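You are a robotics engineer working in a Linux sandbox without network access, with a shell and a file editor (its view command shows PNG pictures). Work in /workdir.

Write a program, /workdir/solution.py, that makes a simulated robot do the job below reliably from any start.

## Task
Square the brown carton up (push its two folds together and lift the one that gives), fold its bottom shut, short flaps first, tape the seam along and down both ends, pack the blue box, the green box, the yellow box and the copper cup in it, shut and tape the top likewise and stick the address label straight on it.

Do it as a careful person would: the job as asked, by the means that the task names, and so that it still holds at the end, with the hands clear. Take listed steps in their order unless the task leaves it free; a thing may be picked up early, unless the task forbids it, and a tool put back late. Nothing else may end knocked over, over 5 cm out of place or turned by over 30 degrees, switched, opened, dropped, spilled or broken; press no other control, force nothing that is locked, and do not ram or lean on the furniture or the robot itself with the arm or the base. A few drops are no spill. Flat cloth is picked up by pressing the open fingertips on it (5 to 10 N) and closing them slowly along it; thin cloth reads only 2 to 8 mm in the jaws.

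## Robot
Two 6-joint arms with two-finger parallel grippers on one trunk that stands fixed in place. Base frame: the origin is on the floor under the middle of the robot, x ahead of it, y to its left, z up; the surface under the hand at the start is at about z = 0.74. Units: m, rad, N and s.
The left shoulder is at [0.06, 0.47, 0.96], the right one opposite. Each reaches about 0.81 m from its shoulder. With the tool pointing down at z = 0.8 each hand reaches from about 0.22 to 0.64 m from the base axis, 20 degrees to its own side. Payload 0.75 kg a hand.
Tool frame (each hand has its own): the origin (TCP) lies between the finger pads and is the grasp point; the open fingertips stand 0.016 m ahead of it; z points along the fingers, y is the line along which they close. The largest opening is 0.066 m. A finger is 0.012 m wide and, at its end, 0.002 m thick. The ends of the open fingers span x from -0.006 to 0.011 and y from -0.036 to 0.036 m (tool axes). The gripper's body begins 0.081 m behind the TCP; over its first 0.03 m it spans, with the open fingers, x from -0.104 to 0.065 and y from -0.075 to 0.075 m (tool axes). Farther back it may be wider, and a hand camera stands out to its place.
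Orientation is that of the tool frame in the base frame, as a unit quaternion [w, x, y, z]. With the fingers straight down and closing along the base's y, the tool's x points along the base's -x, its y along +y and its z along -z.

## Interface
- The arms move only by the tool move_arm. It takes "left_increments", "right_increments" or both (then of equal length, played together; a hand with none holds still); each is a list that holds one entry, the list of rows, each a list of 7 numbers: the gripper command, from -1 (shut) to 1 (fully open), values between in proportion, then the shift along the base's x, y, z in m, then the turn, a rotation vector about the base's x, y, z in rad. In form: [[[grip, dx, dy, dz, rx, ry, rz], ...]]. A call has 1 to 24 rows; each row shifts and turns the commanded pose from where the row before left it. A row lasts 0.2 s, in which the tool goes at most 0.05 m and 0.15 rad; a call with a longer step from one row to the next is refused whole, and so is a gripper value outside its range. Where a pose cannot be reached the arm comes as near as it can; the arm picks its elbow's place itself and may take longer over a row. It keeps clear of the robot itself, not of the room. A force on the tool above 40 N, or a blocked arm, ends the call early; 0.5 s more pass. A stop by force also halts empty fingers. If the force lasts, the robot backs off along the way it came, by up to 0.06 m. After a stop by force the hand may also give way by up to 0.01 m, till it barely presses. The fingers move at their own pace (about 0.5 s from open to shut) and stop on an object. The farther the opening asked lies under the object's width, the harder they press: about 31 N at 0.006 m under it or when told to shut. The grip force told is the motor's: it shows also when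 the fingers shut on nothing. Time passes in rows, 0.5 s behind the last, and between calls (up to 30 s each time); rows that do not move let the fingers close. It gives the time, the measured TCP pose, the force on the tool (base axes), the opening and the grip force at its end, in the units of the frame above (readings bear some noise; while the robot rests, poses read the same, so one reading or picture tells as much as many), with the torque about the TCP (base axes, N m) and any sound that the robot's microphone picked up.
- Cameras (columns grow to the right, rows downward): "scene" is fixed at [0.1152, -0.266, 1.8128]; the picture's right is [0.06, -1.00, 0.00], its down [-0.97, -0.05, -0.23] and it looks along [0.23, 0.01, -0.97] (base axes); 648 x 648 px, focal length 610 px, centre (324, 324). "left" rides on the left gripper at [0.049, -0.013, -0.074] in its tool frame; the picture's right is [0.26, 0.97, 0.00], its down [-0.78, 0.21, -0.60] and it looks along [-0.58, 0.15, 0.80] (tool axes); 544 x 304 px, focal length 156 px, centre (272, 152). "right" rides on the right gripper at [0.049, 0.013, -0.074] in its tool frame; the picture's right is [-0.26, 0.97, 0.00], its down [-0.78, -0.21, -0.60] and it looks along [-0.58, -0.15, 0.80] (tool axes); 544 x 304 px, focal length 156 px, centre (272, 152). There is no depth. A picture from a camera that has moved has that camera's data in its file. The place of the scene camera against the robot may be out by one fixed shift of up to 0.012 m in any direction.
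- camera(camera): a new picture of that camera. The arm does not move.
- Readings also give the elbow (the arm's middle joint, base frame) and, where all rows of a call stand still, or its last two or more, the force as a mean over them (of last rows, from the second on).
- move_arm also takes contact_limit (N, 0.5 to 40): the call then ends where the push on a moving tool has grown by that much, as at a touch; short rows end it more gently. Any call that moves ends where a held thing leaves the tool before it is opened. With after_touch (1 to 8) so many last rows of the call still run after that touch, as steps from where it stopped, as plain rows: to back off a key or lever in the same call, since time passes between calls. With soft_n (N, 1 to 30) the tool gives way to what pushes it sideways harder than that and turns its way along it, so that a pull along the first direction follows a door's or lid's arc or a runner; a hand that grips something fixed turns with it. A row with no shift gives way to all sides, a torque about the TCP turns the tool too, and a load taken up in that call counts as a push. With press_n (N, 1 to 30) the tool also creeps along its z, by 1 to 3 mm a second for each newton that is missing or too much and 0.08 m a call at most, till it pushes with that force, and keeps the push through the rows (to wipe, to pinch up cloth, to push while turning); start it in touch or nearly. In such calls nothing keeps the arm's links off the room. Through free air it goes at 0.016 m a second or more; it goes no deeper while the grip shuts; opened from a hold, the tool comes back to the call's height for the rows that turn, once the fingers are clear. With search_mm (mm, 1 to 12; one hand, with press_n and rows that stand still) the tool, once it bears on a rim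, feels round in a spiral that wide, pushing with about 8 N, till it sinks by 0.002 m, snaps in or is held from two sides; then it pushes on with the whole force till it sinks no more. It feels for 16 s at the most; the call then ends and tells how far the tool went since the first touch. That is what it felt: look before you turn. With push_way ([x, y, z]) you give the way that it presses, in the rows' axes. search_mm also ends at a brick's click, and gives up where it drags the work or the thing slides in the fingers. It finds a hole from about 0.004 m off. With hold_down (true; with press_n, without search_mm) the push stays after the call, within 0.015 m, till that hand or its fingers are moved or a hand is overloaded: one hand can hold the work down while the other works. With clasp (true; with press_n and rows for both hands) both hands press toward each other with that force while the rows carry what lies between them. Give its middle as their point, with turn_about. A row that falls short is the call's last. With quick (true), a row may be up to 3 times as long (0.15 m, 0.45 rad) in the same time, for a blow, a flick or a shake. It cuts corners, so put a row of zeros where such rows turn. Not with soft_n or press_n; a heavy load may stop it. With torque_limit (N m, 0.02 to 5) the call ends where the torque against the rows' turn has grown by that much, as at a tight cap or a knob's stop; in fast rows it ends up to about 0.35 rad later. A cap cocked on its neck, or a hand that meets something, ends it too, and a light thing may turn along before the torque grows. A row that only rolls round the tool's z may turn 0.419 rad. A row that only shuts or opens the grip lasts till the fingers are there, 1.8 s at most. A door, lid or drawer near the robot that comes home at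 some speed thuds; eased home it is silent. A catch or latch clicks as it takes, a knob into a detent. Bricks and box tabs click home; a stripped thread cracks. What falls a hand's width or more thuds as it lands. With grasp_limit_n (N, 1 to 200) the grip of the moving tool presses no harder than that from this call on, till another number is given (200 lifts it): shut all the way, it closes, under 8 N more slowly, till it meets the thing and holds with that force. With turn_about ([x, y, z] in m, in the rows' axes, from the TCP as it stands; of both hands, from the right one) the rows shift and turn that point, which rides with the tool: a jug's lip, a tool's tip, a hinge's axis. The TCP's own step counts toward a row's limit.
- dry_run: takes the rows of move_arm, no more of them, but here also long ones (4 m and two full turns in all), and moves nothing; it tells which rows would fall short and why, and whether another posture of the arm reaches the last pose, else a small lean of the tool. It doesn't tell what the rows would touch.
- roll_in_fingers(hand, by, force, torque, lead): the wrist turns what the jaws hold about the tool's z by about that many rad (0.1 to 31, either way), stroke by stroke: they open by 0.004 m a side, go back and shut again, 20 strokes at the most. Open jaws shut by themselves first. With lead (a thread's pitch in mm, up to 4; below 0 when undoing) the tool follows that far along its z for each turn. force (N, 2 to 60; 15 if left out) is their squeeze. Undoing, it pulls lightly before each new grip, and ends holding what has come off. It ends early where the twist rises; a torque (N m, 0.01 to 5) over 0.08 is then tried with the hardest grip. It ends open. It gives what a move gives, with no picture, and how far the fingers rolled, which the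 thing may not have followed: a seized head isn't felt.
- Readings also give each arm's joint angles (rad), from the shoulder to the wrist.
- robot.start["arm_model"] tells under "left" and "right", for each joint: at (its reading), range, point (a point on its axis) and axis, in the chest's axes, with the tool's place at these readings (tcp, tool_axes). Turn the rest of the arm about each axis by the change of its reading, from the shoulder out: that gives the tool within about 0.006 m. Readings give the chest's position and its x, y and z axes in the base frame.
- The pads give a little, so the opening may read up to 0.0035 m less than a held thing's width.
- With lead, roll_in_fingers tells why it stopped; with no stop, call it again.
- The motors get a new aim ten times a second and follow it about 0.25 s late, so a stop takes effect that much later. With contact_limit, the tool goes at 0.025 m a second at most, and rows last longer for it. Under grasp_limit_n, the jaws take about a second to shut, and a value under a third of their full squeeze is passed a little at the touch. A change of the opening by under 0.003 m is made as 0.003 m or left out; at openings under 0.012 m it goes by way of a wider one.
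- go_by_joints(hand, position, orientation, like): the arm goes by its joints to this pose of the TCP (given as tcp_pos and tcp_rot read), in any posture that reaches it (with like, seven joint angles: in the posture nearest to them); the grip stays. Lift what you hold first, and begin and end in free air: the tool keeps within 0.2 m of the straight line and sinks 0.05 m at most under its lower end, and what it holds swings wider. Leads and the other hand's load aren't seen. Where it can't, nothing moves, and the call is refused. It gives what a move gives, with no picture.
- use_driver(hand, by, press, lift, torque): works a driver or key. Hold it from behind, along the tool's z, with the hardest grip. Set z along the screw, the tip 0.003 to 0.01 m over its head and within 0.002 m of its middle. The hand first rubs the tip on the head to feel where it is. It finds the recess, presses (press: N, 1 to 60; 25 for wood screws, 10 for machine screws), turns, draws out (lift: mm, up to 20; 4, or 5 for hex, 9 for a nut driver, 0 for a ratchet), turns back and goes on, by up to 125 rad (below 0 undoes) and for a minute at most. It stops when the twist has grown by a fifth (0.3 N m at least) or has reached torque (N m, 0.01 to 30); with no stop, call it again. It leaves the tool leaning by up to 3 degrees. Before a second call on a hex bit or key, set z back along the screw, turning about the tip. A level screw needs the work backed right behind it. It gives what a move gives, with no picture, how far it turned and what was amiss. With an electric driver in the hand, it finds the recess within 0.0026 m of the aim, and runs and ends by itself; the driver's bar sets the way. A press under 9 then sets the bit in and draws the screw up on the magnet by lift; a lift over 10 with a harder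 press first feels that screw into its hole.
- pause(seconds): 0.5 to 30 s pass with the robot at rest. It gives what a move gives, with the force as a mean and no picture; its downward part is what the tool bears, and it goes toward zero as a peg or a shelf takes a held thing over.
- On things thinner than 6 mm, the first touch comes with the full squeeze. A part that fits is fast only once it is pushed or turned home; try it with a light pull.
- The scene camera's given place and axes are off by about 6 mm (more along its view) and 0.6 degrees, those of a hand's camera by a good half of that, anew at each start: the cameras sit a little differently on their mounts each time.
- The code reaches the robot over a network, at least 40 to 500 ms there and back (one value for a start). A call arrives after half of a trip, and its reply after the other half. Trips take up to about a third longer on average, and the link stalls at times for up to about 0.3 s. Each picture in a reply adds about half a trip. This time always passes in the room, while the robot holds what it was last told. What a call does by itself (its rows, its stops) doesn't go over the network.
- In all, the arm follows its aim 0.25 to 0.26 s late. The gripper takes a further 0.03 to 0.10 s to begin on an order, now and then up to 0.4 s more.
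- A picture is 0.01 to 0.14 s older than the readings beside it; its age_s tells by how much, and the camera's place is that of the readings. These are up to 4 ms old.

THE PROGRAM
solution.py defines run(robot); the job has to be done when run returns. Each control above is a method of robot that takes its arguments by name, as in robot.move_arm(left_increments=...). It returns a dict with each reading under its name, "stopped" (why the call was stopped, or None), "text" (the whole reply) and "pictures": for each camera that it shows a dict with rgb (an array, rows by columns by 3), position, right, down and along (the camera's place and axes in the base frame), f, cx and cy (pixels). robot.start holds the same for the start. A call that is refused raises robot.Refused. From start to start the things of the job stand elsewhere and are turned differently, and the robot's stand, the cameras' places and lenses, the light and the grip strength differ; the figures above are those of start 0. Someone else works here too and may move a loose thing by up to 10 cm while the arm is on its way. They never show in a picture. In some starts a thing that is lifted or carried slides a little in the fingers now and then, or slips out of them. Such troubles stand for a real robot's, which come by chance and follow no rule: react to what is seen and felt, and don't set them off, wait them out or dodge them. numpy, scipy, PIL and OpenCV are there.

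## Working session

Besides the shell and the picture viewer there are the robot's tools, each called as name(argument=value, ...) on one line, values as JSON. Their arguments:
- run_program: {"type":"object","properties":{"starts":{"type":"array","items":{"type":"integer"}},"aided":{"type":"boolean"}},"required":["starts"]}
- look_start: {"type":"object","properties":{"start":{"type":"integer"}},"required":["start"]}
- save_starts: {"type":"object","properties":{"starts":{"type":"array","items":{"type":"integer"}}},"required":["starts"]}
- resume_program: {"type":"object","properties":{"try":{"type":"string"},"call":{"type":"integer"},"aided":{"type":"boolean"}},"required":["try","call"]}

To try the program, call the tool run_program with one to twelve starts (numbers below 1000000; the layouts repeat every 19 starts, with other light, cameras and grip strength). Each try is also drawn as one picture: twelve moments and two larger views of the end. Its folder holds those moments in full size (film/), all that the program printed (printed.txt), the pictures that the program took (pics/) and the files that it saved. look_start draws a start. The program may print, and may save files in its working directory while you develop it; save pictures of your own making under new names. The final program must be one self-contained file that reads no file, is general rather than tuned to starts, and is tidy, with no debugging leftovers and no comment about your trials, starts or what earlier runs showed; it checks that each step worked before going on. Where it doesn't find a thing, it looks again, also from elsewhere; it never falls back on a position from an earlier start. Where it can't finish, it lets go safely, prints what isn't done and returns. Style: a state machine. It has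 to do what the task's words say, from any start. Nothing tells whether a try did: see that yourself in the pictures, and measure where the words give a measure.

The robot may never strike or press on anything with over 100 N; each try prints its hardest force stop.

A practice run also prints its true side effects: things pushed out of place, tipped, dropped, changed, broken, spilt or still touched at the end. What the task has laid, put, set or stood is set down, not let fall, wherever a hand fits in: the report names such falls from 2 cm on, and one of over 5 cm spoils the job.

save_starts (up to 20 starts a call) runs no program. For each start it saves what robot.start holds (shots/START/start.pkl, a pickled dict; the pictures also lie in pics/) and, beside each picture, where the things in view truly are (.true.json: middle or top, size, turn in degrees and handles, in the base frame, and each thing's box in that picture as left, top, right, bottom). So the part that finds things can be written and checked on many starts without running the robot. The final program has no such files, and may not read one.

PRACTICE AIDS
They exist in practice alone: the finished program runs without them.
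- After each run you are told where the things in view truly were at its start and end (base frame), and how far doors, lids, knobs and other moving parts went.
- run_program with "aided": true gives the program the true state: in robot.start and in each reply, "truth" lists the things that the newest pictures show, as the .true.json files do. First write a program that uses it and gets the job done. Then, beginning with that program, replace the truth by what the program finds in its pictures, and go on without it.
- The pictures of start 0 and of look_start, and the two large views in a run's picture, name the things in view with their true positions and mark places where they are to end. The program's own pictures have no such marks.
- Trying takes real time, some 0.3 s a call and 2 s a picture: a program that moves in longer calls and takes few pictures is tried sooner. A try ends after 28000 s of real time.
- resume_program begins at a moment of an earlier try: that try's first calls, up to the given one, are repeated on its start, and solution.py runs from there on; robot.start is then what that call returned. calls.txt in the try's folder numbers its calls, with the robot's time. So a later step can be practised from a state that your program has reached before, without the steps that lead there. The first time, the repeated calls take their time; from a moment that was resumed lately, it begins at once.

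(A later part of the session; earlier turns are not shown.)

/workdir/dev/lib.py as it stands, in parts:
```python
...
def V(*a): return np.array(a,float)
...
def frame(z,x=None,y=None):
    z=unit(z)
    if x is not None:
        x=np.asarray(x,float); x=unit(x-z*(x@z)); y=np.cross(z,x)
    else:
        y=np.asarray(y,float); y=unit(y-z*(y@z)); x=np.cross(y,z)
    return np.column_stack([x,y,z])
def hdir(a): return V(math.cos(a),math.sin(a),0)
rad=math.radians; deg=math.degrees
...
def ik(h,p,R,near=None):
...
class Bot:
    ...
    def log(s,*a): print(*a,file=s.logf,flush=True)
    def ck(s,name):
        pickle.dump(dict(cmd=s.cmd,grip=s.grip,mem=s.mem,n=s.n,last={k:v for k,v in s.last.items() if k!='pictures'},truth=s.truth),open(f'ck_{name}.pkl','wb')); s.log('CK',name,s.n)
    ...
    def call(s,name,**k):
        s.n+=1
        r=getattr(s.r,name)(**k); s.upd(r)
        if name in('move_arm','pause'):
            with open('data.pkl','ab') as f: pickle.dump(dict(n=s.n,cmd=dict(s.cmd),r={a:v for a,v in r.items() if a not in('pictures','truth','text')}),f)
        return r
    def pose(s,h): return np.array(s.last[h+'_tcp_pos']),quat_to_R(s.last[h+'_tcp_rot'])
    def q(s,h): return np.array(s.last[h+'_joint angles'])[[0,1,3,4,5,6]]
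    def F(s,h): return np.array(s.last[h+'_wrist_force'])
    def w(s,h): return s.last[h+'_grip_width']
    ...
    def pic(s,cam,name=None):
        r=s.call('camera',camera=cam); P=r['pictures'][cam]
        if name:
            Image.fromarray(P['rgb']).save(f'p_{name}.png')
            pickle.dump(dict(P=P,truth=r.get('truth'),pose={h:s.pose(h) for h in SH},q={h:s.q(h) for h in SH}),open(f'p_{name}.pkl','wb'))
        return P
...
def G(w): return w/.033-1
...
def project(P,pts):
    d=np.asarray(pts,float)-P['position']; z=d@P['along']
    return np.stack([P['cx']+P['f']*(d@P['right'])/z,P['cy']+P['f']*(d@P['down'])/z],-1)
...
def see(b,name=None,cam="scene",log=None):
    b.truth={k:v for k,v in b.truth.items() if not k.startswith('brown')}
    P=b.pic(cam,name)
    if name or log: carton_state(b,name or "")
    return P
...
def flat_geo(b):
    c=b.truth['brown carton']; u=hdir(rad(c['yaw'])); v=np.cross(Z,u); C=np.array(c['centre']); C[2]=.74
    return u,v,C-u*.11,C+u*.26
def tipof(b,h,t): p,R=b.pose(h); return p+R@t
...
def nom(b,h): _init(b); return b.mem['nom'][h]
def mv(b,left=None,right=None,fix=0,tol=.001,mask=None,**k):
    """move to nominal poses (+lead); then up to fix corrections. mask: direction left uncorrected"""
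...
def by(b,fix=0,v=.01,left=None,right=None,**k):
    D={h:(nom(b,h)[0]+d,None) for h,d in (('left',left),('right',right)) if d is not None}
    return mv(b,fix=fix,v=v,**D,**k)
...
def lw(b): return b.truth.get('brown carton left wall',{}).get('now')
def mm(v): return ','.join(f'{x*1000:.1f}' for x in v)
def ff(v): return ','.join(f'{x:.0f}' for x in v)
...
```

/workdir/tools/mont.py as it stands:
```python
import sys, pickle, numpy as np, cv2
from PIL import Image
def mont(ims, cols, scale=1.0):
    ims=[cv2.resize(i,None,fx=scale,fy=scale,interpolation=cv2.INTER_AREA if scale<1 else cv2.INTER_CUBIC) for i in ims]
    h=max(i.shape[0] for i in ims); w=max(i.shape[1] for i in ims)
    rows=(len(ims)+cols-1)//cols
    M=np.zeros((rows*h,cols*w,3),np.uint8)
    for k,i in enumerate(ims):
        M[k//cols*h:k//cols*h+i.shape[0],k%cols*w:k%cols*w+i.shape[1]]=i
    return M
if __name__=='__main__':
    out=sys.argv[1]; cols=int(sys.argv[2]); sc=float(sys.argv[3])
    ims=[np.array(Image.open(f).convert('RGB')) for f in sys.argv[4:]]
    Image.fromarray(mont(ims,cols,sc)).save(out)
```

View /workdir/view/a.png

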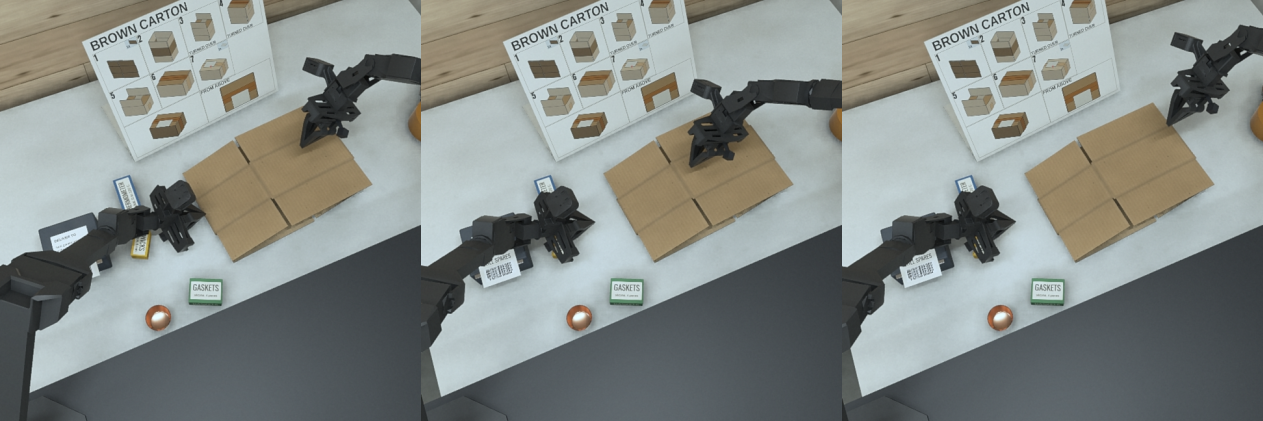

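```bash
cd /workdir; cat > solution.py <<'E'
import sys; sys.path.insert(0,'/workdir/dev')
from lib import *
def run(robot):
    b=Bot(robot,ck='/workdir/runs/019_start6/ck_b.pkl')
    u,v,LF,RF=flat_geo(b)
    RR=nom(b,'right')[1]; tr=V(0,-.034*np.sign(RR[2,1]),.016); tl=V(0,0,.016)
    def FL(t): t=rad(t); return frame(u*math.sin(t)-Z*math.cos(t),x=-u)
    def f(s=''):
        see(b); c=b.truth.get('brown carton',{})
        b.log(b.n,s,f"{b.last['clock']:.0f}",mm(tipof(b,'left',tl)-LF),'|',mm(tipof(b,'right',tr)-RF),'|',ff(b.F('left')),'|',ff(b.F('right')),(b.last['stopped'] or '')[:30],lw(b),c.get('centre'),c.get('tilt'))
    by(b,left=Z*.014); by(b,left=u*.055,right=u*.055); f('shift')
    T=tipof(b,'left',tl); T[2]=.749
    mv(b,left=[(T-FL(t)@tl,FL(t)) for t in (25,32,39,46,52)],fix=2); f('tilt')
    u,v,LF,RF=flat_geo(b)
    P=lambda th,e=0,dz=0:LF+u*(.22+.15*math.cos(rad(th))+e)+Z*(.15*math.sin(rad(th))+.0035+.003+dz)-RR@tr
    for th in (65,75,85,90): mv(b,right=(P(th,-.003),RR),v=.015); f(th)
    see(b,'a'); b.ck('a')
    mv(b,right=(P(90,-.003,-.012),RR),v=.015); f('press')
    by(b,left=-u*.08+Z*.06,v=.03); f('left away'); b.ck('b')
    for th in (100,110,120): mv(b,right=(P(th,-.003,-.012),RR),v=.015); f(th)
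    see(b,'b'); b.ck('c')
    for th in (110,100,90): mv(b,right=(P(th,.003,-.005),RR),v=.015); f(th)
    by(b,right=u*.02+Z*.02); f('free'); by(b,right=u*.03+Z*.02); f('free'); b.call('pause',seconds=10); f('10s'); see(b,'c'); b.ck('d')
E
```

```text
(no output)
```

resume_program(try="runs/019_start6", call=63, aided=true)

```text
start 6: the program ran to its end; ended at 90 s after 40 calls; force stops 0; side effects: none; picture: runs/022_start6/film.png
truly, at the start (base frame, m): brown carton middle [0.404, -0.076, 0.742], turned -85.0 degrees; blue box middle [0.508, 0.161, 0.756], turned -2.0 degrees; brown carton inside top [0.359, -0.08, 0.818], turned -85.0 degrees; green box middle [0.279, 0.096, 0.754], turned -139.0 degrees; yellow box middle [0.394, 0.172, 0.752], turned 152.0 degrees; copper cup middle [0.222, 0.193, 0.761], turned -90.0 degrees; address label middle [0.4, 0.306, 0.815], turned -93.0 degrees; brown carton left bottom flap middle [0.316, -0.048, 0.748], turned to 0.0 degrees (shut 90.0, open 0.0); brown carton front bottom flap middle [0.315, -0.084, 0.742], turned to 0.0 degrees (shut 90.0, open 0.0); brown carton left wall middle [0.401, -0.041, 0.748], turned to 2.0 degrees (shut 90.0, open 0.0); label feeder middle [0.426, 0.305, 0.777], turned -93.0 degrees; brown carton back bottom flap middle [0.328, -0.233, 0.751], turned to 0.0 degrees (shut 90.0, open 0.0); brown carton back wall middle [0.416, -0.225, 0.751], turned to 178.0 degrees (shut 90.0, open 0.0); brown carton left top flap middle [0.486, -0.034, 0.748], turned to 0.0 degrees (shut 90.0, open 0.0); brown carton front top flap middle [0.492, -0.069, 0.742], turned to 0.0 degrees (shut 90.0, open 0.0); brown carton back top flap middle [0.505, -0.218, 0.751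], turned to 0.0 degrees (shut 90.0, open 0.0)
truly, at the end (base frame, m): brown carton middle [0.416, -0.123, 0.742], turned -84.0 degrees; blue box middle [0.508, 0.161, 0.756], turned -2.0 degrees; green box middle [0.279, 0.096, 0.754], turned -139.0 degrees; yellow box middle [0.394, 0.172, 0.752], turned 152.0 degrees; copper cup middle [0.222, 0.193, 0.761], turned -90.0 degrees; address label middle [0.4, 0.306, 0.815], turned -93.0 degrees; brown carton back wall middle [0.423, -0.185, 0.882], turned to 114.6 degrees (shut 90.0, open 0.0); brown carton back bottom flap middle [0.334, -0.195, 0.882], turned to 0.0 degrees (shut 90.0, open 0.0); brown carton left wall middle [0.408, -0.043, 0.813], turned to 65.4 degrees (shut 90.0, open 0.0); brown carton back top flap middle [0.511, -0.176, 0.882], turned to 0.0 degrees (shut 90.0, open 0.0); brown carton right wall middle [0.431, -0.266, 0.811], turned to 65.4 degrees (shut 90.0, open 0.0); brown carton left bottom flap middle [0.324, -0.052, 0.813], turned to 0.0 degrees (shut 90.0, open 0.0); brown carton left top flap middle [0.493, -0.035, 0.813], turned to 0.0 degrees (shut 90.0, open 0.0); brown carton right bottom flap middle [0.347, -0.274, 0.811], turned to -0.0 degrees (shut 90.0, open 0.0); brown carton right top flap middle [0.516, -0.257, 0.811], turned to -0.0 degrees (shut 90.0, open 0.0); label feeder middle [0.426, 0.305, 0.777], turned -93.0 degrees
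truly, parts that move: brown carton left bottom flap turns from 90 (shut) to 0 (open) degrees: 0 at the start, 0 to 0 on the way, 0 at the end; brown carton front bottom flap turns from 90 (shut) to 0 (open) degrees: 0 at the start, 0 to 0 on the way, 0 at the end; brown carton left wall turns from 90 (shut) to 0 (open) degrees: 2 at the start, 2 to 123.7 on the way, 65.4 at the end; brown carton back bottom flap turns from 90 (shut) to 0 (open) degrees: 0 at the start, 0 to 0 on the way, 0 at the end; brown carton back wall turns from 90 (shut) to 0 (open) degrees: 178 at the start, 56.3 to 178 on the way, 114.6 at the end; brown carton left top flap turns from 90 (shut) to 0 (open) degrees: 0 at the start, 0 to 0 on the way, 0 at the end; brown carton front top flap turns from 90 (shut) to 0 (open) degrees: 0 at the start, 0 to 0.1 on the way, 0.1 at the end; brown carton back top flap turns from 90 (shut) to 0 (open) degrees: 0 at the start, 0 to 0 on the way, 0 at the end
```

```bash
cd /workdir; cd $(ls -d runs/*|tail -1); cut -c1-150 log.txt; python3 ../../tools/mont.py ../../view/a.png 3 0.65 p_a.png p_b.png p_c.png
```

```text
66 shift 57 8.1,-50.3,16.3 | -0.3,26.5,136.1 | -9,18,1 | 7,-1,2  64.6 [0.414, -0.11, 0.749] 4
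70 tilt 61 9.0,-49.2,11.0 | -2.3,24.9,136.7 | -0,4,3 | 3,-1,0  64.9 [0.415, -0.111, 0.749] 4
72 65 62 -4.4,1.6,9.4 | -4.4,85.9,141.9 | -1,3,2 | -6,-3,-2  68.8 [0.414, -0.112, 0.748] 3
74 75 63 -4.7,1.6,9.2 | -5.6,111.6,153.0 | -1,3,3 | -7,-5,-1  79.3 [0.414, -0.113, 0.749] 3
76 85 64 -4.9,1.7,8.7 | -8.8,136.1,158.9 | -1,3,1 | -8,-6,1  88.8 [0.414, -0.113, 0.75] 3
78 90 65 -5.1,1.6,8.5 | -10.4,149.9,159.0 | -1,4,2 | -7,-6,1  94.5 [0.413, -0.113, 0.75] 3
79 a c[0.413, -0.113, 0.75] yaw-85.0 tilt3 ftf=0 kbf=0 ktf=0 kw=86 lbf=0 ltf=0 lw=94 rbf=-0 rtf=-0 rw=94
CK a 79
81 press 67 -5.7,1.2,8.6 | -6.4,153.2,155.5 | -3,3,1 | -0,-2,8  96.4 [0.416, -0.113, 0.749] 4
83 left away 68 -16.1,77.4,57.9 | -6.4,153.7,155.3 | 7,-6,-6 | -1,-1,9  93.0 [0.415, -0.113, 0.742] 0
CK b 83
85 100 70 -17.1,78.2,57.6 | -9.4,177.8,151.8 | 7,-6,-7 | -5,-4,6  102.6 [0.415, -0.113, 0.742] 0
87 110 71 -17.2,78.3,57.7 | -12.6,204.3,143.5 | 6,-5,-7 | -6,-3,5  113.5 [0.415, -0.113, 0.742] 0
89 120 72 -17.3,78.5,57.8 | -15.0,227.2,130.9 | 6,-5,-7 | -7,-5,2  123.6 [0.415, -0.113, 0.742] 0
90 b c[0.415, -0.113, 0.742] yaw-83.0 tilt0 fbf=0 kbf=0 ktf=0 kw=56 lbf=0 ltf=0 lw=124 rbf=-0 rtf=-0 rw=124
CK c 90
92 110 74 -17.4,78.6,58.1 | -11.8,203.0,138.9 | 5,-5,-6 | 8,7,1  117.4 [0.418, -0.124, 0.742] 0
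94 100 75 -17.3,78.7,58.3 | -8.9,178.8,148.6 | 5,-5,-6 | 6,6,4  107.3 [0.418, -0.124, 0.742] 0
96 90 76 -17.5,78.8,58.5 | -6.0,151.4,154.4 | 4,-5,-6 | 6,3,6  96.3 [0.418, -0.124, 0.742] 0
98 free 77 -17.5,78.9,58.7 | -8.2,129.6,164.0 | 5,-3,-6 | 5,3,-3  68.1 [0.416, -0.123, 0.742] 0
100 free 79 -17.3,79.2,58.9 | -6.0,98.8,183.1 | 4,-4,-5 | 1,2,-4  65.4 [0.416, -0.123, 0.742] 0
102 10s 90 -17.3,79.2,60.8 | -5.1,98.0,186.1 | 3,-2,-5 | 4,1,-3  65.4 [0.416, -0.123, 0.742] 0
103 c c[0.416, -0.123, 0.742] yaw-84.0 tilt0 kbf=0 ktf=0 kw=115 lbf=0 ltf=0 lw=65 rbf=-0 rtf=-0 rw=65
CK d 103
```

View /workdir/view/a.png

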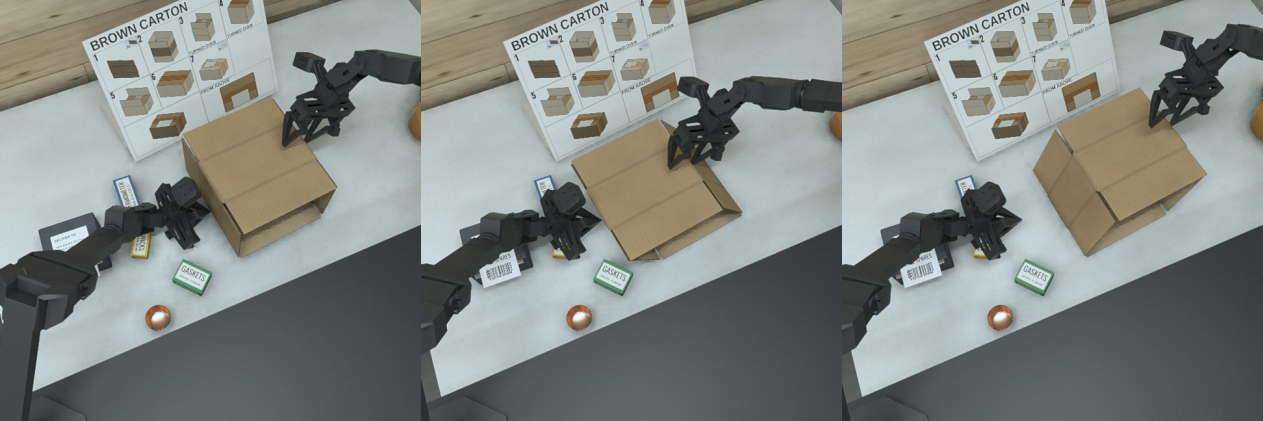

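```bash
cd /workdir
cat > solution.py <<'E'
import sys; sys.path.insert(0,'/workdir/dev')
from lib import *
def run(robot):
    b=Bot(robot,ck='/workdir/runs/022_start6/ck_c.pkl')
    u,v,LF,RF=flat_geo(b)
    RR=nom(b,'right')[1]; tr=V(0,-.034*np.sign(RR[2,1]),.016); tl=V(0,0,.016)
    def f(s=''):
        see(b); c=b.truth.get('brown carton',{})
        b.log(b.n,s,f"{b.last['clock']:.0f}",mm(tipof(b,'right',tr)-LF),'|',ff(b.F('right')),(b.last['stopped'] or '')[:30],b.truth['brown carton back wall']['now'],c.get('centre'),c.get('tilt'))
    P=lambda th,e=0,dz=0:LF+u*(.22+.15*math.cos(rad(th))+e)+Z*(.15*math.sin(rad(th))+.0035+.003+dz)-RR@tr
    by(b,left=Z*.08+Y*.08,v=.03)
    for i in range(2): b.call('pause',seconds=30)
    f('held')
    for th in (110,100,90): mv(b,right=(P(th,.003,-.002),RR),v=.015); f(th)
    by(b,right=u*.02+Z*.02); f('free'); by(b,right=u*.03+Z*.02); f('free'); b.call('pause',seconds=20); f('20s'); see(b,'a'); b.ck('a')
    # press on the top and drag
    u,v,LF,RF=flat_geo(b); th0=180-b.truth['brown carton back wall']['now']
    RR=frame(-u*math.sin(rad(20))-Z*math.cos(rad(20)),x=u); tr=tl
    mv(b,right=(P(th0,-.03,.04),RR,1)); mv(b,right=(P(th0,-.03,.005),RR),fix=2); f()
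    for th in np.arange(th0+8,152,10): mv(b,right=(P(th,-.03,-.005),RR),v=.015); f(th)
    see(b,'b'); b.ck('b')
    for t in np.arange(th-10,85,-10): mv(b,right=(P(t,-.03,0.0),RR),v=.015); f(t)
    by(b,right=Z*.04); f('free'); b.call('pause',seconds=20); f('20s'); see(b,'c'); b.ck('c')
E
```

```text
(no output)
```

resume_program(try="runs/022_start6", call=90, aided=true)

```text
start 6: the program ran to its end; ended at 207 s after 54 calls; force stops 0; side effects: none; picture: runs/023_start6/film.png
truly, at the start (base frame, m): brown carton middle [0.404, -0.076, 0.742], turned -85.0 degrees; blue box middle [0.508, 0.161, 0.756], turned -2.0 degrees; brown carton inside top [0.359, -0.08, 0.818], turned -85.0 degrees; green box middle [0.279, 0.096, 0.754], turned -139.0 degrees; yellow box middle [0.394, 0.172, 0.752], turned 152.0 degrees; copper cup middle [0.222, 0.193, 0.761], turned -90.0 degrees; address label middle [0.4, 0.306, 0.815], turned -93.0 degrees; brown carton left bottom flap middle [0.316, -0.048, 0.748], turned to 0.0 degrees (shut 90.0, open 0.0); brown carton front bottom flap middle [0.315, -0.084, 0.742], turned to 0.0 degrees (shut 90.0, open 0.0); brown carton left wall middle [0.401, -0.041, 0.748], turned to 2.0 degrees (shut 90.0, open 0.0); label feeder middle [0.426, 0.305, 0.777], turned -93.0 degrees; brown carton back bottom flap middle [0.328, -0.233, 0.751], turned to 0.0 degrees (shut 90.0, open 0.0); brown carton back wall middle [0.416, -0.225, 0.751], turned to 178.0 degrees (shut 90.0, open 0.0); brown carton left top flap middle [0.486, -0.034, 0.748], turned to 0.0 degrees (shut 90.0, open 0.0); brown carton front top flap middle [0.492, -0.069, 0.742], turned to 0.0 degrees (shut 90.0, open 0.0);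 brown carton back top flap middle [0.505, -0.218, 0.751], turned to 0.0 degrees (shut 90.0, open 0.0)
truly, at the end (base frame, m): brown carton middle [0.426, -0.205, 0.742], turned -78.0 degrees; blue box middle [0.508, 0.161, 0.756], turned -2.0 degrees; green box middle [0.279, 0.096, 0.754], turned -139.0 degrees; yellow box middle [0.394, 0.172, 0.752], turned 152.0 degrees; copper cup middle [0.222, 0.193, 0.761], turned -90.0 degrees; address label middle [0.4, 0.306, 0.815], turned -93.0 degrees; brown carton back wall middle [0.426, -0.201, 0.895], turned to 88.5 degrees (shut 90.0, open 0.0); brown carton back bottom flap middle [0.339, -0.219, 0.895], turned to 0.0 degrees (shut 90.0, open 0.0); brown carton back top flap middle [0.512, -0.183, 0.895], turned to 0.0 degrees (shut 90.0, open 0.0); brown carton left wall middle [0.403, -0.094, 0.819], turned to 91.5 degrees (shut 90.0, open 0.0); brown carton right bottom flap middle [0.366, -0.33, 0.819], turned to 0.0 degrees (shut 90.0, open 0.0); label feeder middle [0.426, 0.305, 0.777], turned -93.0 degrees; brown carton left bottom flap middle [0.32, -0.111, 0.819], turned to -0.0 degrees (shut 90.0, open 0.0); brown carton left top flap middle [0.486, -0.076, 0.819], turned to -0.0 degrees (shut 90.0, open 0.0); brown carton front bottom flap middle [0.339, -0.224, 0.743], turned to 1.3 degrees (shut 90.0, open 0.0); brown carton front top flap middle [0.513, -0.187, 0.742], turned to 0.1 degrees (shut 90.0, open 0.0)
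truly, parts that move: brown carton left bottom flap turns from 90 (shut) to 0 (open) degrees: 0 at the start, 0 to 0 on the way, -0 at the end; brown carton front bottom flap turns from 90 (shut) to 0 (open) degrees: 0 at the start, 0 to 2.2 on the way, 1.3 at the end; brown carton left wall turns from 90 (shut) to 0 (open) degrees: 2 at the start, 2 to 135.1 on the way, 91.5 at the end; brown carton back bottom flap turns from 90 (shut) to 0 (open) degrees: 0 at the start, 0 to 0 on the way, 0 at the end; brown carton back wall turns from 90 (shut) to 0 (open) degrees: 178 at the start, 45 to 178 on the way, 88.5 at the end; brown carton left top flap turns from 90 (shut) to 0 (open) degrees: 0 at the start, 0 to 0 on the way, -0 at the end; brown carton front top flap turns from 90 (shut) to 0 (open) degrees: 0 at the start, 0 to 0.1 on the way, 0.1 at the end; brown carton back top flap turns from 90 (shut) to 0 (open) degrees: 0 at the start, 0 to 0 on the way, 0 at the end
```

```bash
cd /workdir; cd $(ls -d runs/*|tail -1); cut -c1-150 log.txt; python3 ../../tools/mont.py ../../view/a.png 3 0.65 p_a.png p_b.png p_c.png
```

```text
94 held 135 16.9,-136.5,128.6 | -1,0,4  54.9 [0.416, -0.113, 0.742] 0
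96 110 136 23.2,-165.8,139.3 | 8,5,-1  62.8 [0.42, -0.126, 0.742] 0
98 100 137 26.5,-191.1,149.3 | 8,5,2  73.5 [0.42, -0.126, 0.742] 0
100 90 138 29.3,-216.2,154.3 | 6,5,4  83.5 [0.42, -0.126, 0.742] 0
102 free 140 29.4,-239.9,165.9 | 3,1,-5  100.6 [0.42, -0.126, 0.742] 0
104 free 141 33.6,-268.8,183.6 | -0,0,-4  101.5 [0.42, -0.126, 0.742] 0
106 20s 162 35.6,-269.8,188.7 | 4,1,-2  101.5 [0.42, -0.126, 0.742] 0
107 a c[0.42, -0.126, 0.742] yaw-84.0 tilt0 kbf=0 ktf=0 kw=102 lbf=-0 ltf=-0 lw=78 rbf=0 rtf=0 rw=78
CK a 107
112  169 23.4,-217.7,159.4 | 4,-1,14  101.5 [0.42, -0.126, 0.742] 0
114 86.5 170 21.5,-196.8,162.5 | -7,-4,18  92.9 [0.42, -0.126, 0.742] 0
116 96.5 171 18.0,-168.3,161.0 | -4,-0,14  81.7 [0.42, -0.126, 0.742] 0
118 106.5 172 14.9,-140.4,154.0 | -3,1,14  70.3 [0.42, -0.126, 0.742] 0
120 116.5 174 10.0,-120.0,134.0 | -6,-3,4  53.3 [0.419, -0.145, 0.742] 0
122 126.5 175 8.5,-102.8,117.8 | -7,-7,5  45.0 [0.419, -0.144, 0.742] 0
124 136.5 176 15.1,-83.0,118.3 | -7,-12,20  45.0 [0.425, -0.124, 0.742] 0
126 146.5 177 19.6,-64.4,119.1 | -10,-19,34  45.0 [0.43, -0.105, 0.742] 0
127 b c[0.43, -0.104, 0.742] yaw-82.0 tilt0 fbf=0 ftf=0 kbf=0 ktf=0 kw=45 lw=135 rbf=0 rtf=0 rw=135
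CK b 127
129 136.5 179 12.8,-68.8,118.6 | 7,10,13  45.0 [0.427, -0.108, 0.744] 2
131 126.5 180 8.6,-93.8,117.3 | 8,10,3  45.0 [0.42, -0.134, 0.742] 0
133 116.5 181 10.6,-120.5,123.1 | 8,7,-1  48.4 [0.421, -0.154, 0.742] 0
135 106.5 182 14.9,-146.5,132.4 | 9,6,-1  53.8 [0.424, -0.169, 0.742] 0
137 96.5 184 17.1,-170.9,139.9 | 9,6,-1  59.0 [0.424, -0.182, 0.742] 0
139 86.5 185 20.9,-196.8,141.6 | 9,6,1  60.1 [0.427, -0.205, 0.742] 0
141 free 186 18.1,-199.9,173.6 | -1,-0,-6  87.8 [0.426, -0.205, 0.742] 0
143 20s 207 19.5,-198.8,179.4 | 2,2,-2  88.5 [0.426, -0.205, 0.742] 0
144 c c[0.426, -0.205, 0.742] yaw-78.0 tilt0 kbf=0 ktf=0 kw=88 lbf=-0 ltf=-0 lw=92 rbf=0 rtf=0 rw=92
CK c 144
```

View /workdir/view/a.png

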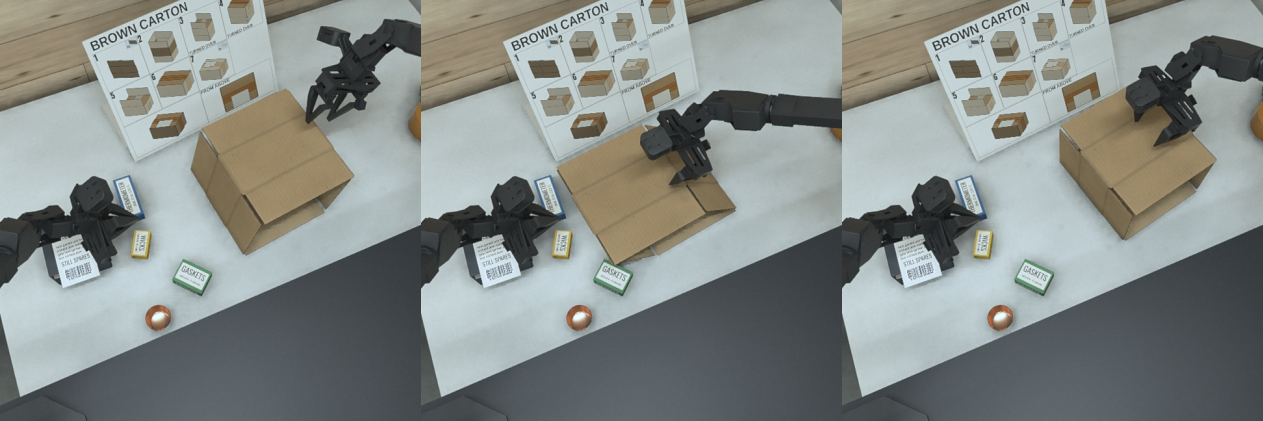

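```bash
cd /workdir
ls runs/003_start0/*.png runs/004_start0/*.png; python3 tools/mont.py view/a.png 3 0.95 $(ls runs/004_start0/p_*.png | head -9)
```

```text
runs/003_start0/film.png
runs/004_start0/film.png
runs/004_start0/p_g1.png
runs/004_start0/p_g2.png
runs/004_start0/p_g3.png
runs/004_start0/p_g4.png
runs/004_start0/p_g5.png
runs/004_start0/p_g6.png
runs/004_start0/p_g7.png
runs/004_start0/p_l1.png
runs/004_start0/p_l2.png
runs/004_start0/p_s1.png
runs/004_start0/p_s2.png
```

View /workdir/view/a.png

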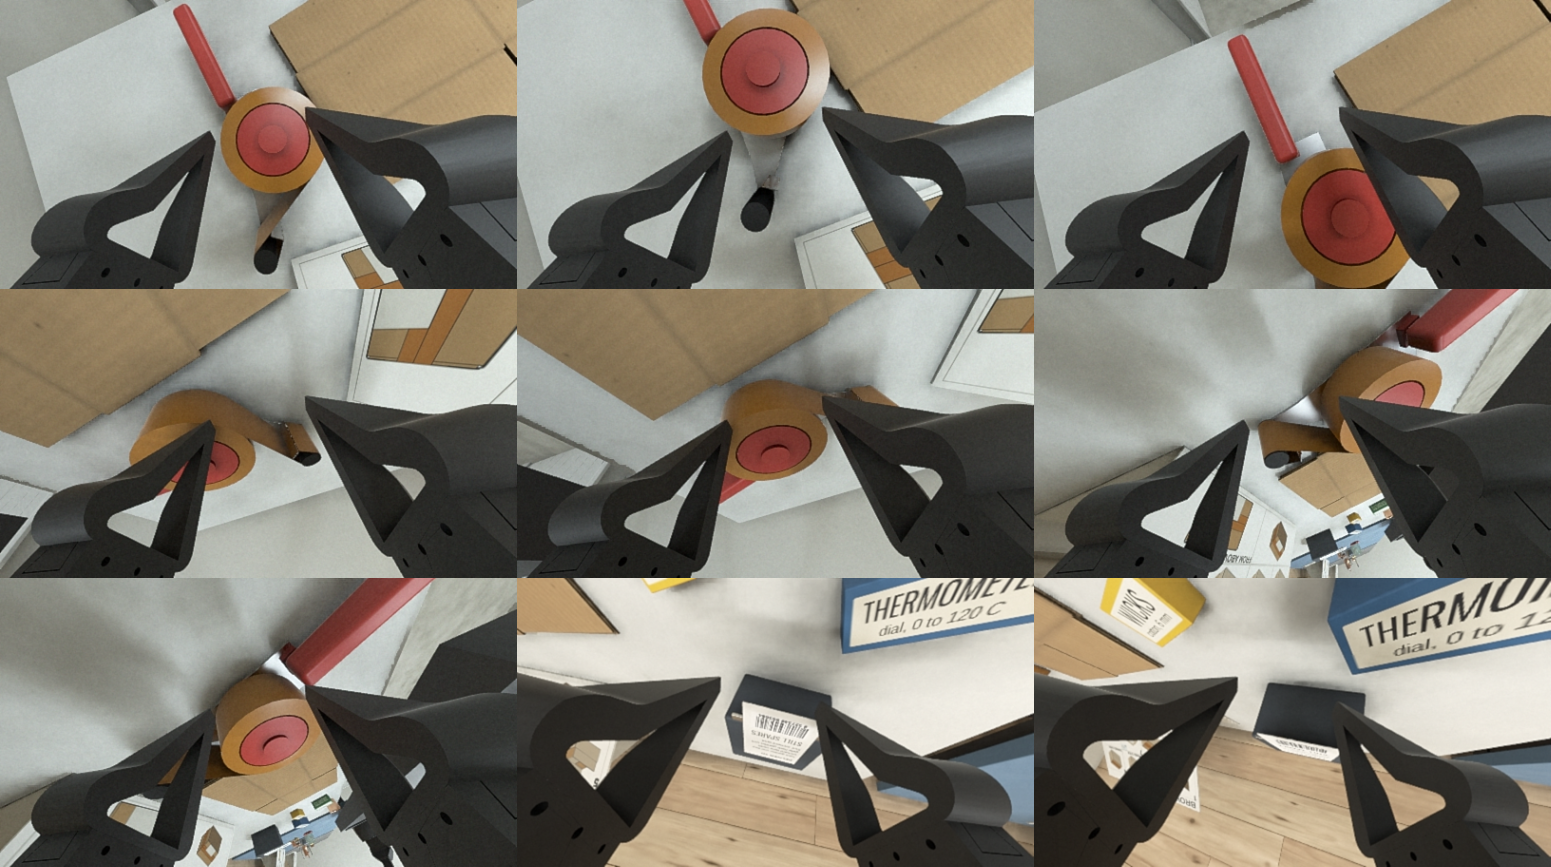

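```bash
cd /workdir/dev; cat > t.py <<'E'
from vis import *
from PIL import ImageDraw
ims=[]
for n,z in (('g1',.794),('g2',.794),('g3',.782)):
    d=pickle.load(open(f'../runs/004_start0/p_{n}.pkl','rb')); P=d['P']; g=[t for t in d['truth'] if 'gun' in t['name']][0]
    if n=='g1': print(g)
    print(P['position'])
    C=V(*g['centre']); a=hdir(rad(g['yaw'])); s=np.cross(Z,a); res=.0004
    A=np.arange(-.18,.18,res); S=np.arange(.08,-.08,-res)
    G_=C*V(1,1,0)+Z*z+A[None,:,None]*a+S[:,None,None]*s
    uv=project(P,G_).astype(np.float32)-.5
    im=Image.fromarray(cv2.remap(P['rgb'],uv[...,0],uv[...,1],cv2.INTER_CUBIC)); D=ImageDraw.Draw(im)
    for x in range(-160,180,20):
        for y in range(-60,80,20): D.ellipse([(x+180)*2.5-1,(80-y)*2.5-1,(x+180)*2.5+1,(80-y)*2.5+1],fill='cyan')
        D.text(((x+180)*2.5,0),str(x),fill='blue')
    ims.append(np.array(im))
Image.fromarray(np.vstack(ims)).save('../view/a.png')
E
python3 t.py
```

```text
{'name': 'red tape gun', 'centre': [0.397, -0.602, 0.769], 'size': [0.307, 0.125, 0.058], 'yaw': 6.0, 'tilt': 0, 'foot_top_z': [0.74, 0.798], 'handles': [[0.306, -0.628, 0.769]]}
[ 0.4396 -0.6019  0.9387]
[ 0.5001 -0.6026  0.9099]
[ 0.3609 -0.6092  0.9109]
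```

View /workdir/view/a.png

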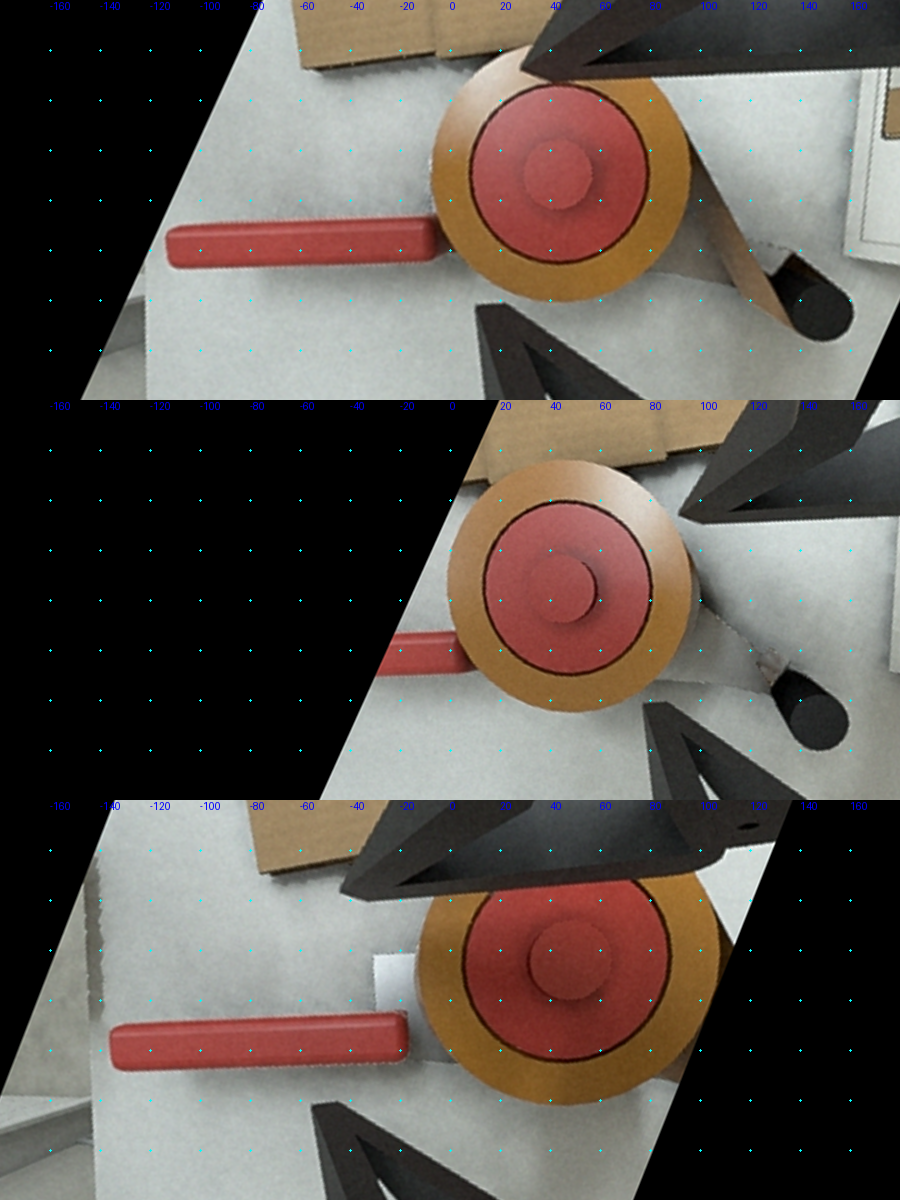

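```bash
cd /workdir
cat >> dev/lib.py <<'E'
def gun(b): return next(t for n,t in b.truth.items() if 'gun' in n)
def gun_log(b,s=''):
    g=gun(b); p,R=b.pose('right')
    b.log(b.n,s,'gun c',g['centre'],g['yaw'],g['tilt'],'in tool: c',mm(R.T@(V(*g['centre'])-p)),'h',mm(R.T@(V(*g['handles'][0])-p)) if 'handles' in g else '','F',ff(b.F('right')),'M',b.last['right_moment'],'w',b.w('right'),b.last['right_gripper_force'],(b.last['stopped'] or '')[:60],b.last.get('sound','')[:80])
E
cat > solution.py <<'E'
import sys; sys.path.insert(0,'/workdir/dev')
from lib import *
def run(robot):
    b=Bot(robot,ck='/workdir/runs/023_start6/ck_c.pkl')
    C=V(.373,-.613,.769); a=hdir(rad(1)); s=np.cross(Z,a)
    R=frame(-Z,x=-a); p=C-a*.048-s*.0163
    by(b,right=Z*.06,v=.03); mv(b,right=(p+Z*.15,R,G(.045)),v=.04); mv(b,right=(p+Z*.07,R),fix=2); b.pic('right','r0'); gun_log(b)
    mv(b,right=(p-Z*.002,R),v=.015,fix=2); b.pic('right','r1'); b.ck('a')
    mv(b,right=(None,None,-1),hold=3); b.pic('right','r2'); gun_log(b,'shut')
    for i in range(3):
        by(b,right=Z*.03); b.pic('right',f'r{3+i}'); gun_log(b,'lift')
    b.call('pause',seconds=5); b.pic('right'); gun_log(b,'5s'); b.ck('b')
    for pit in (0,20,45,70):
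      for x in (.2,.35,.5):
        RR=frame(Y,x=Z*math.cos(rad(pit))-X*math.sin(rad(pit))); q=ik('right',V(x,-.1,1.03),RR,b.q('right')); b.log(pit,x,q.round(2))
    b.log(b.q('right'))
E
```

```text
(no output)
```

resume_program(try="runs/023_start6", call=144, aided=true)

```text
start 6: the program ran to its end; ended at 231 s after 20 calls; force stops 0; side effects: spares tape gun is still touched; picture: runs/024_start6/film.png
truly, at the start (base frame, m): brown carton middle [0.404, -0.076, 0.742], turned -85.0 degrees; blue box middle [0.508, 0.161, 0.756], turned -2.0 degrees; brown carton inside top [0.359, -0.08, 0.818], turned -85.0 degrees; green box middle [0.279, 0.096, 0.754], turned -139.0 degrees; yellow box middle [0.394, 0.172, 0.752], turned 152.0 degrees; copper cup middle [0.222, 0.193, 0.761], turned -90.0 degrees; address label middle [0.4, 0.306, 0.815], turned -93.0 degrees; brown carton left bottom flap middle [0.316, -0.048, 0.748], turned to 0.0 degrees (shut 90.0, open 0.0); brown carton front bottom flap middle [0.315, -0.084, 0.742], turned to 0.0 degrees (shut 90.0, open 0.0); brown carton left wall middle [0.401, -0.041, 0.748], turned to 2.0 degrees (shut 90.0, open 0.0); label feeder middle [0.426, 0.305, 0.777], turned -93.0 degrees; brown carton back bottom flap middle [0.328, -0.233, 0.751], turned to 0.0 degrees (shut 90.0, open 0.0); brown carton back wall middle [0.416, -0.225, 0.751], turned to 178.0 degrees (shut 90.0, open 0.0); brown carton left top flap middle [0.486, -0.034, 0.748], turned to 0.0 degrees (shut 90.0, open 0.0); brown carton front top flap middle [0.492, -0.069, 0.742], turned to 0.0 degrees (shut 90.0, open 0.0); brown carton back top flap middle [0.505, -0.218, 0.751], turned to 0.0 degrees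 (shut 90.0, open 0.0)
truly, at the end (base frame, m): brown carton middle [0.426, -0.205, 0.742], turned -78.0 degrees; blue box middle [0.508, 0.161, 0.756], turned -2.0 degrees; green box middle [0.279, 0.096, 0.754], turned -139.0 degrees; yellow box middle [0.394, 0.172, 0.752], turned 152.0 degrees; copper cup middle [0.222, 0.193, 0.761], turned -90.0 degrees; address label middle [0.4, 0.306, 0.815], turned -93.0 degrees; red tape gun middle [0.365, -0.613, 0.826], turned 1.0 degrees; label feeder middle [0.426, 0.305, 0.777], turned -93.0 degrees; brown carton left top flap middle [0.486, -0.076, 0.819], turned to -0.0 degrees (shut 90.0, open 0.0); brown carton left wall middle [0.403, -0.094, 0.819], turned to 91.5 degrees (shut 90.0, open 0.0); brown carton left bottom flap middle [0.32, -0.111, 0.819], turned to -0.0 degrees (shut 90.0, open 0.0); brown carton right bottom flap middle [0.366, -0.33, 0.819], turned to 0.0 degrees (shut 90.0, open 0.0); brown carton right wall middle [0.449, -0.313, 0.819], turned to 91.5 degrees (shut 90.0, open 0.0); brown carton back wall middle [0.426, -0.201, 0.895], turned to 88.5 degrees (shut 90.0, open 0.0); brown carton back top flap middle [0.512, -0.183, 0.895], turned to 0.0 degrees (shut 90.0, open 0.0); brown carton back bottom flap middle [0.339, -0.219, 0.895], turned to 0.0 degrees (shut 90.0, open 0.0)
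truly, parts that move: brown carton left bottom flap turns from 90 (shut) to 0 (open) degrees: 0 at the start, 0 to 0 on the way, -0 at the end; brown carton front bottom flap turns from 90 (shut) to 0 (open) degrees: 0 at the start, 0 to 2.2 on the way, 1.3 at the end; brown carton left wall turns from 90 (shut) to 0 (open) degrees: 2 at the start, 2 to 135.1 on the way, 91.5 at the end; brown carton back bottom flap turns from 90 (shut) to 0 (open) degrees: 0 at the start, 0 to 0 on the way, 0 at the end; brown carton back wall turns from 90 (shut) to 0 (open) degrees: 178 at the start, 45 to 178 on the way, 88.5 at the end; brown carton left top flap turns from 90 (shut) to 0 (open) degrees: 0 at the start, 0 to 0 on the way, -0 at the end; brown carton front top flap turns from 90 (shut) to 0 (open) degrees: 0 at the start, 0 to 0 on the way, 0 at the end; brown carton back top flap turns from 90 (shut) to 0 (open) degrees: 0 at the start, 0 to 0 on the way, 0 at the end
```

```bash
cd /workdir; cd $(ls -d runs/*|tail -1); cut -c1-200 log.txt; python3 ../../tools/mont.py ../../view/a.png 3 0.8 p_r?.png
```

```text
150  gun c [0.373, -0.613, 0.769] 1.0 0 in tool: c -49.5,15.9,69.1 h 44.8,-2.9,69.4 F -6,4,-0 M [-0.14, -0.22, -0.03] w 0.045 0.1  
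CK a 154
156 shut gun c [0.373, -0.614, 0.769] 2.0 0 in tool: c -48.2,15.3,-3.2 h 45.1,-4.5,-3.1 F 3,-3,4 M [0.29, 0.3, 0.02] w 0.0216 33.0  
158 lift gun c [0.367, -0.613, 0.783] 2.0 6 in tool: c -48.5,14.3,1.4 h 44.0,-4.1,-6.6 F 6,-4,-9 M [-0.18, -0.04, 0.0] w 0.0219 32.6  
160 lift gun c [0.364, -0.612, 0.803] 2.0 14 in tool: c -48.9,13.5,8.7 h 42.1,-3.8,-11.4 F -0,0,-11 M [-0.22, -0.01, -0.02] w 0.0219 33.3  
162 lift gun c [0.364, -0.612, 0.825] 1.0 24 in tool: c -48.9,13.4,17.5 h 37.7,-3.6,-17.7 F -1,-0,-10 M [-0.22, 0.01, 0.05] w 0.0219 33.1  
164 5s gun c [0.365, -0.613, 0.826] 1.0 25 in tool: c -47.8,12.8,18.7 h 37.7,-4.2,-17.9 F 1,-1,-9 M [-0.17, 0.07, 0.05] w 0.0216 32.7  
CK b 164
0 0.2 [ 0.88 -0.09  2.56 -0.81 -1.07 -2.67]
0 0.35 [ 0.53  0.22  2.13 -1.18 -1.2  -2.42]
0 0.5 [ 0.37  0.57  1.53 -1.38 -1.25 -2.13]
20 0.2 [ 0.88 -0.09  2.56 -0.81 -1.07 -3.02]
20 0.35 [ 0.53  0.22  2.13 -1.18 -1.2  -2.77]
20 0.5 [ 0.37  0.57  1.53 -1.38 -1.25 -2.48]
45 0.2 [ 0.88 -0.09  2.56 -0.81 -1.07  2.83]
45 0.35 [ 0.53  0.22  2.13  1.96  1.2  -0.07]
45 0.5 [0.37 0.57 1.53 1.76 1.25 0.23]
70 0.2 [ 0.88 -0.09  2.56 -0.81 -1.07  2.39]
70 0.35 [ 0.53  0.22  2.13  1.96  1.2  -0.5 ]
70 0.5 [ 0.37  0.57  1.53  1.76  1.25 -0.21]
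[-0.545  0.106  2.222 -0.005  0.848 -0.559]
```

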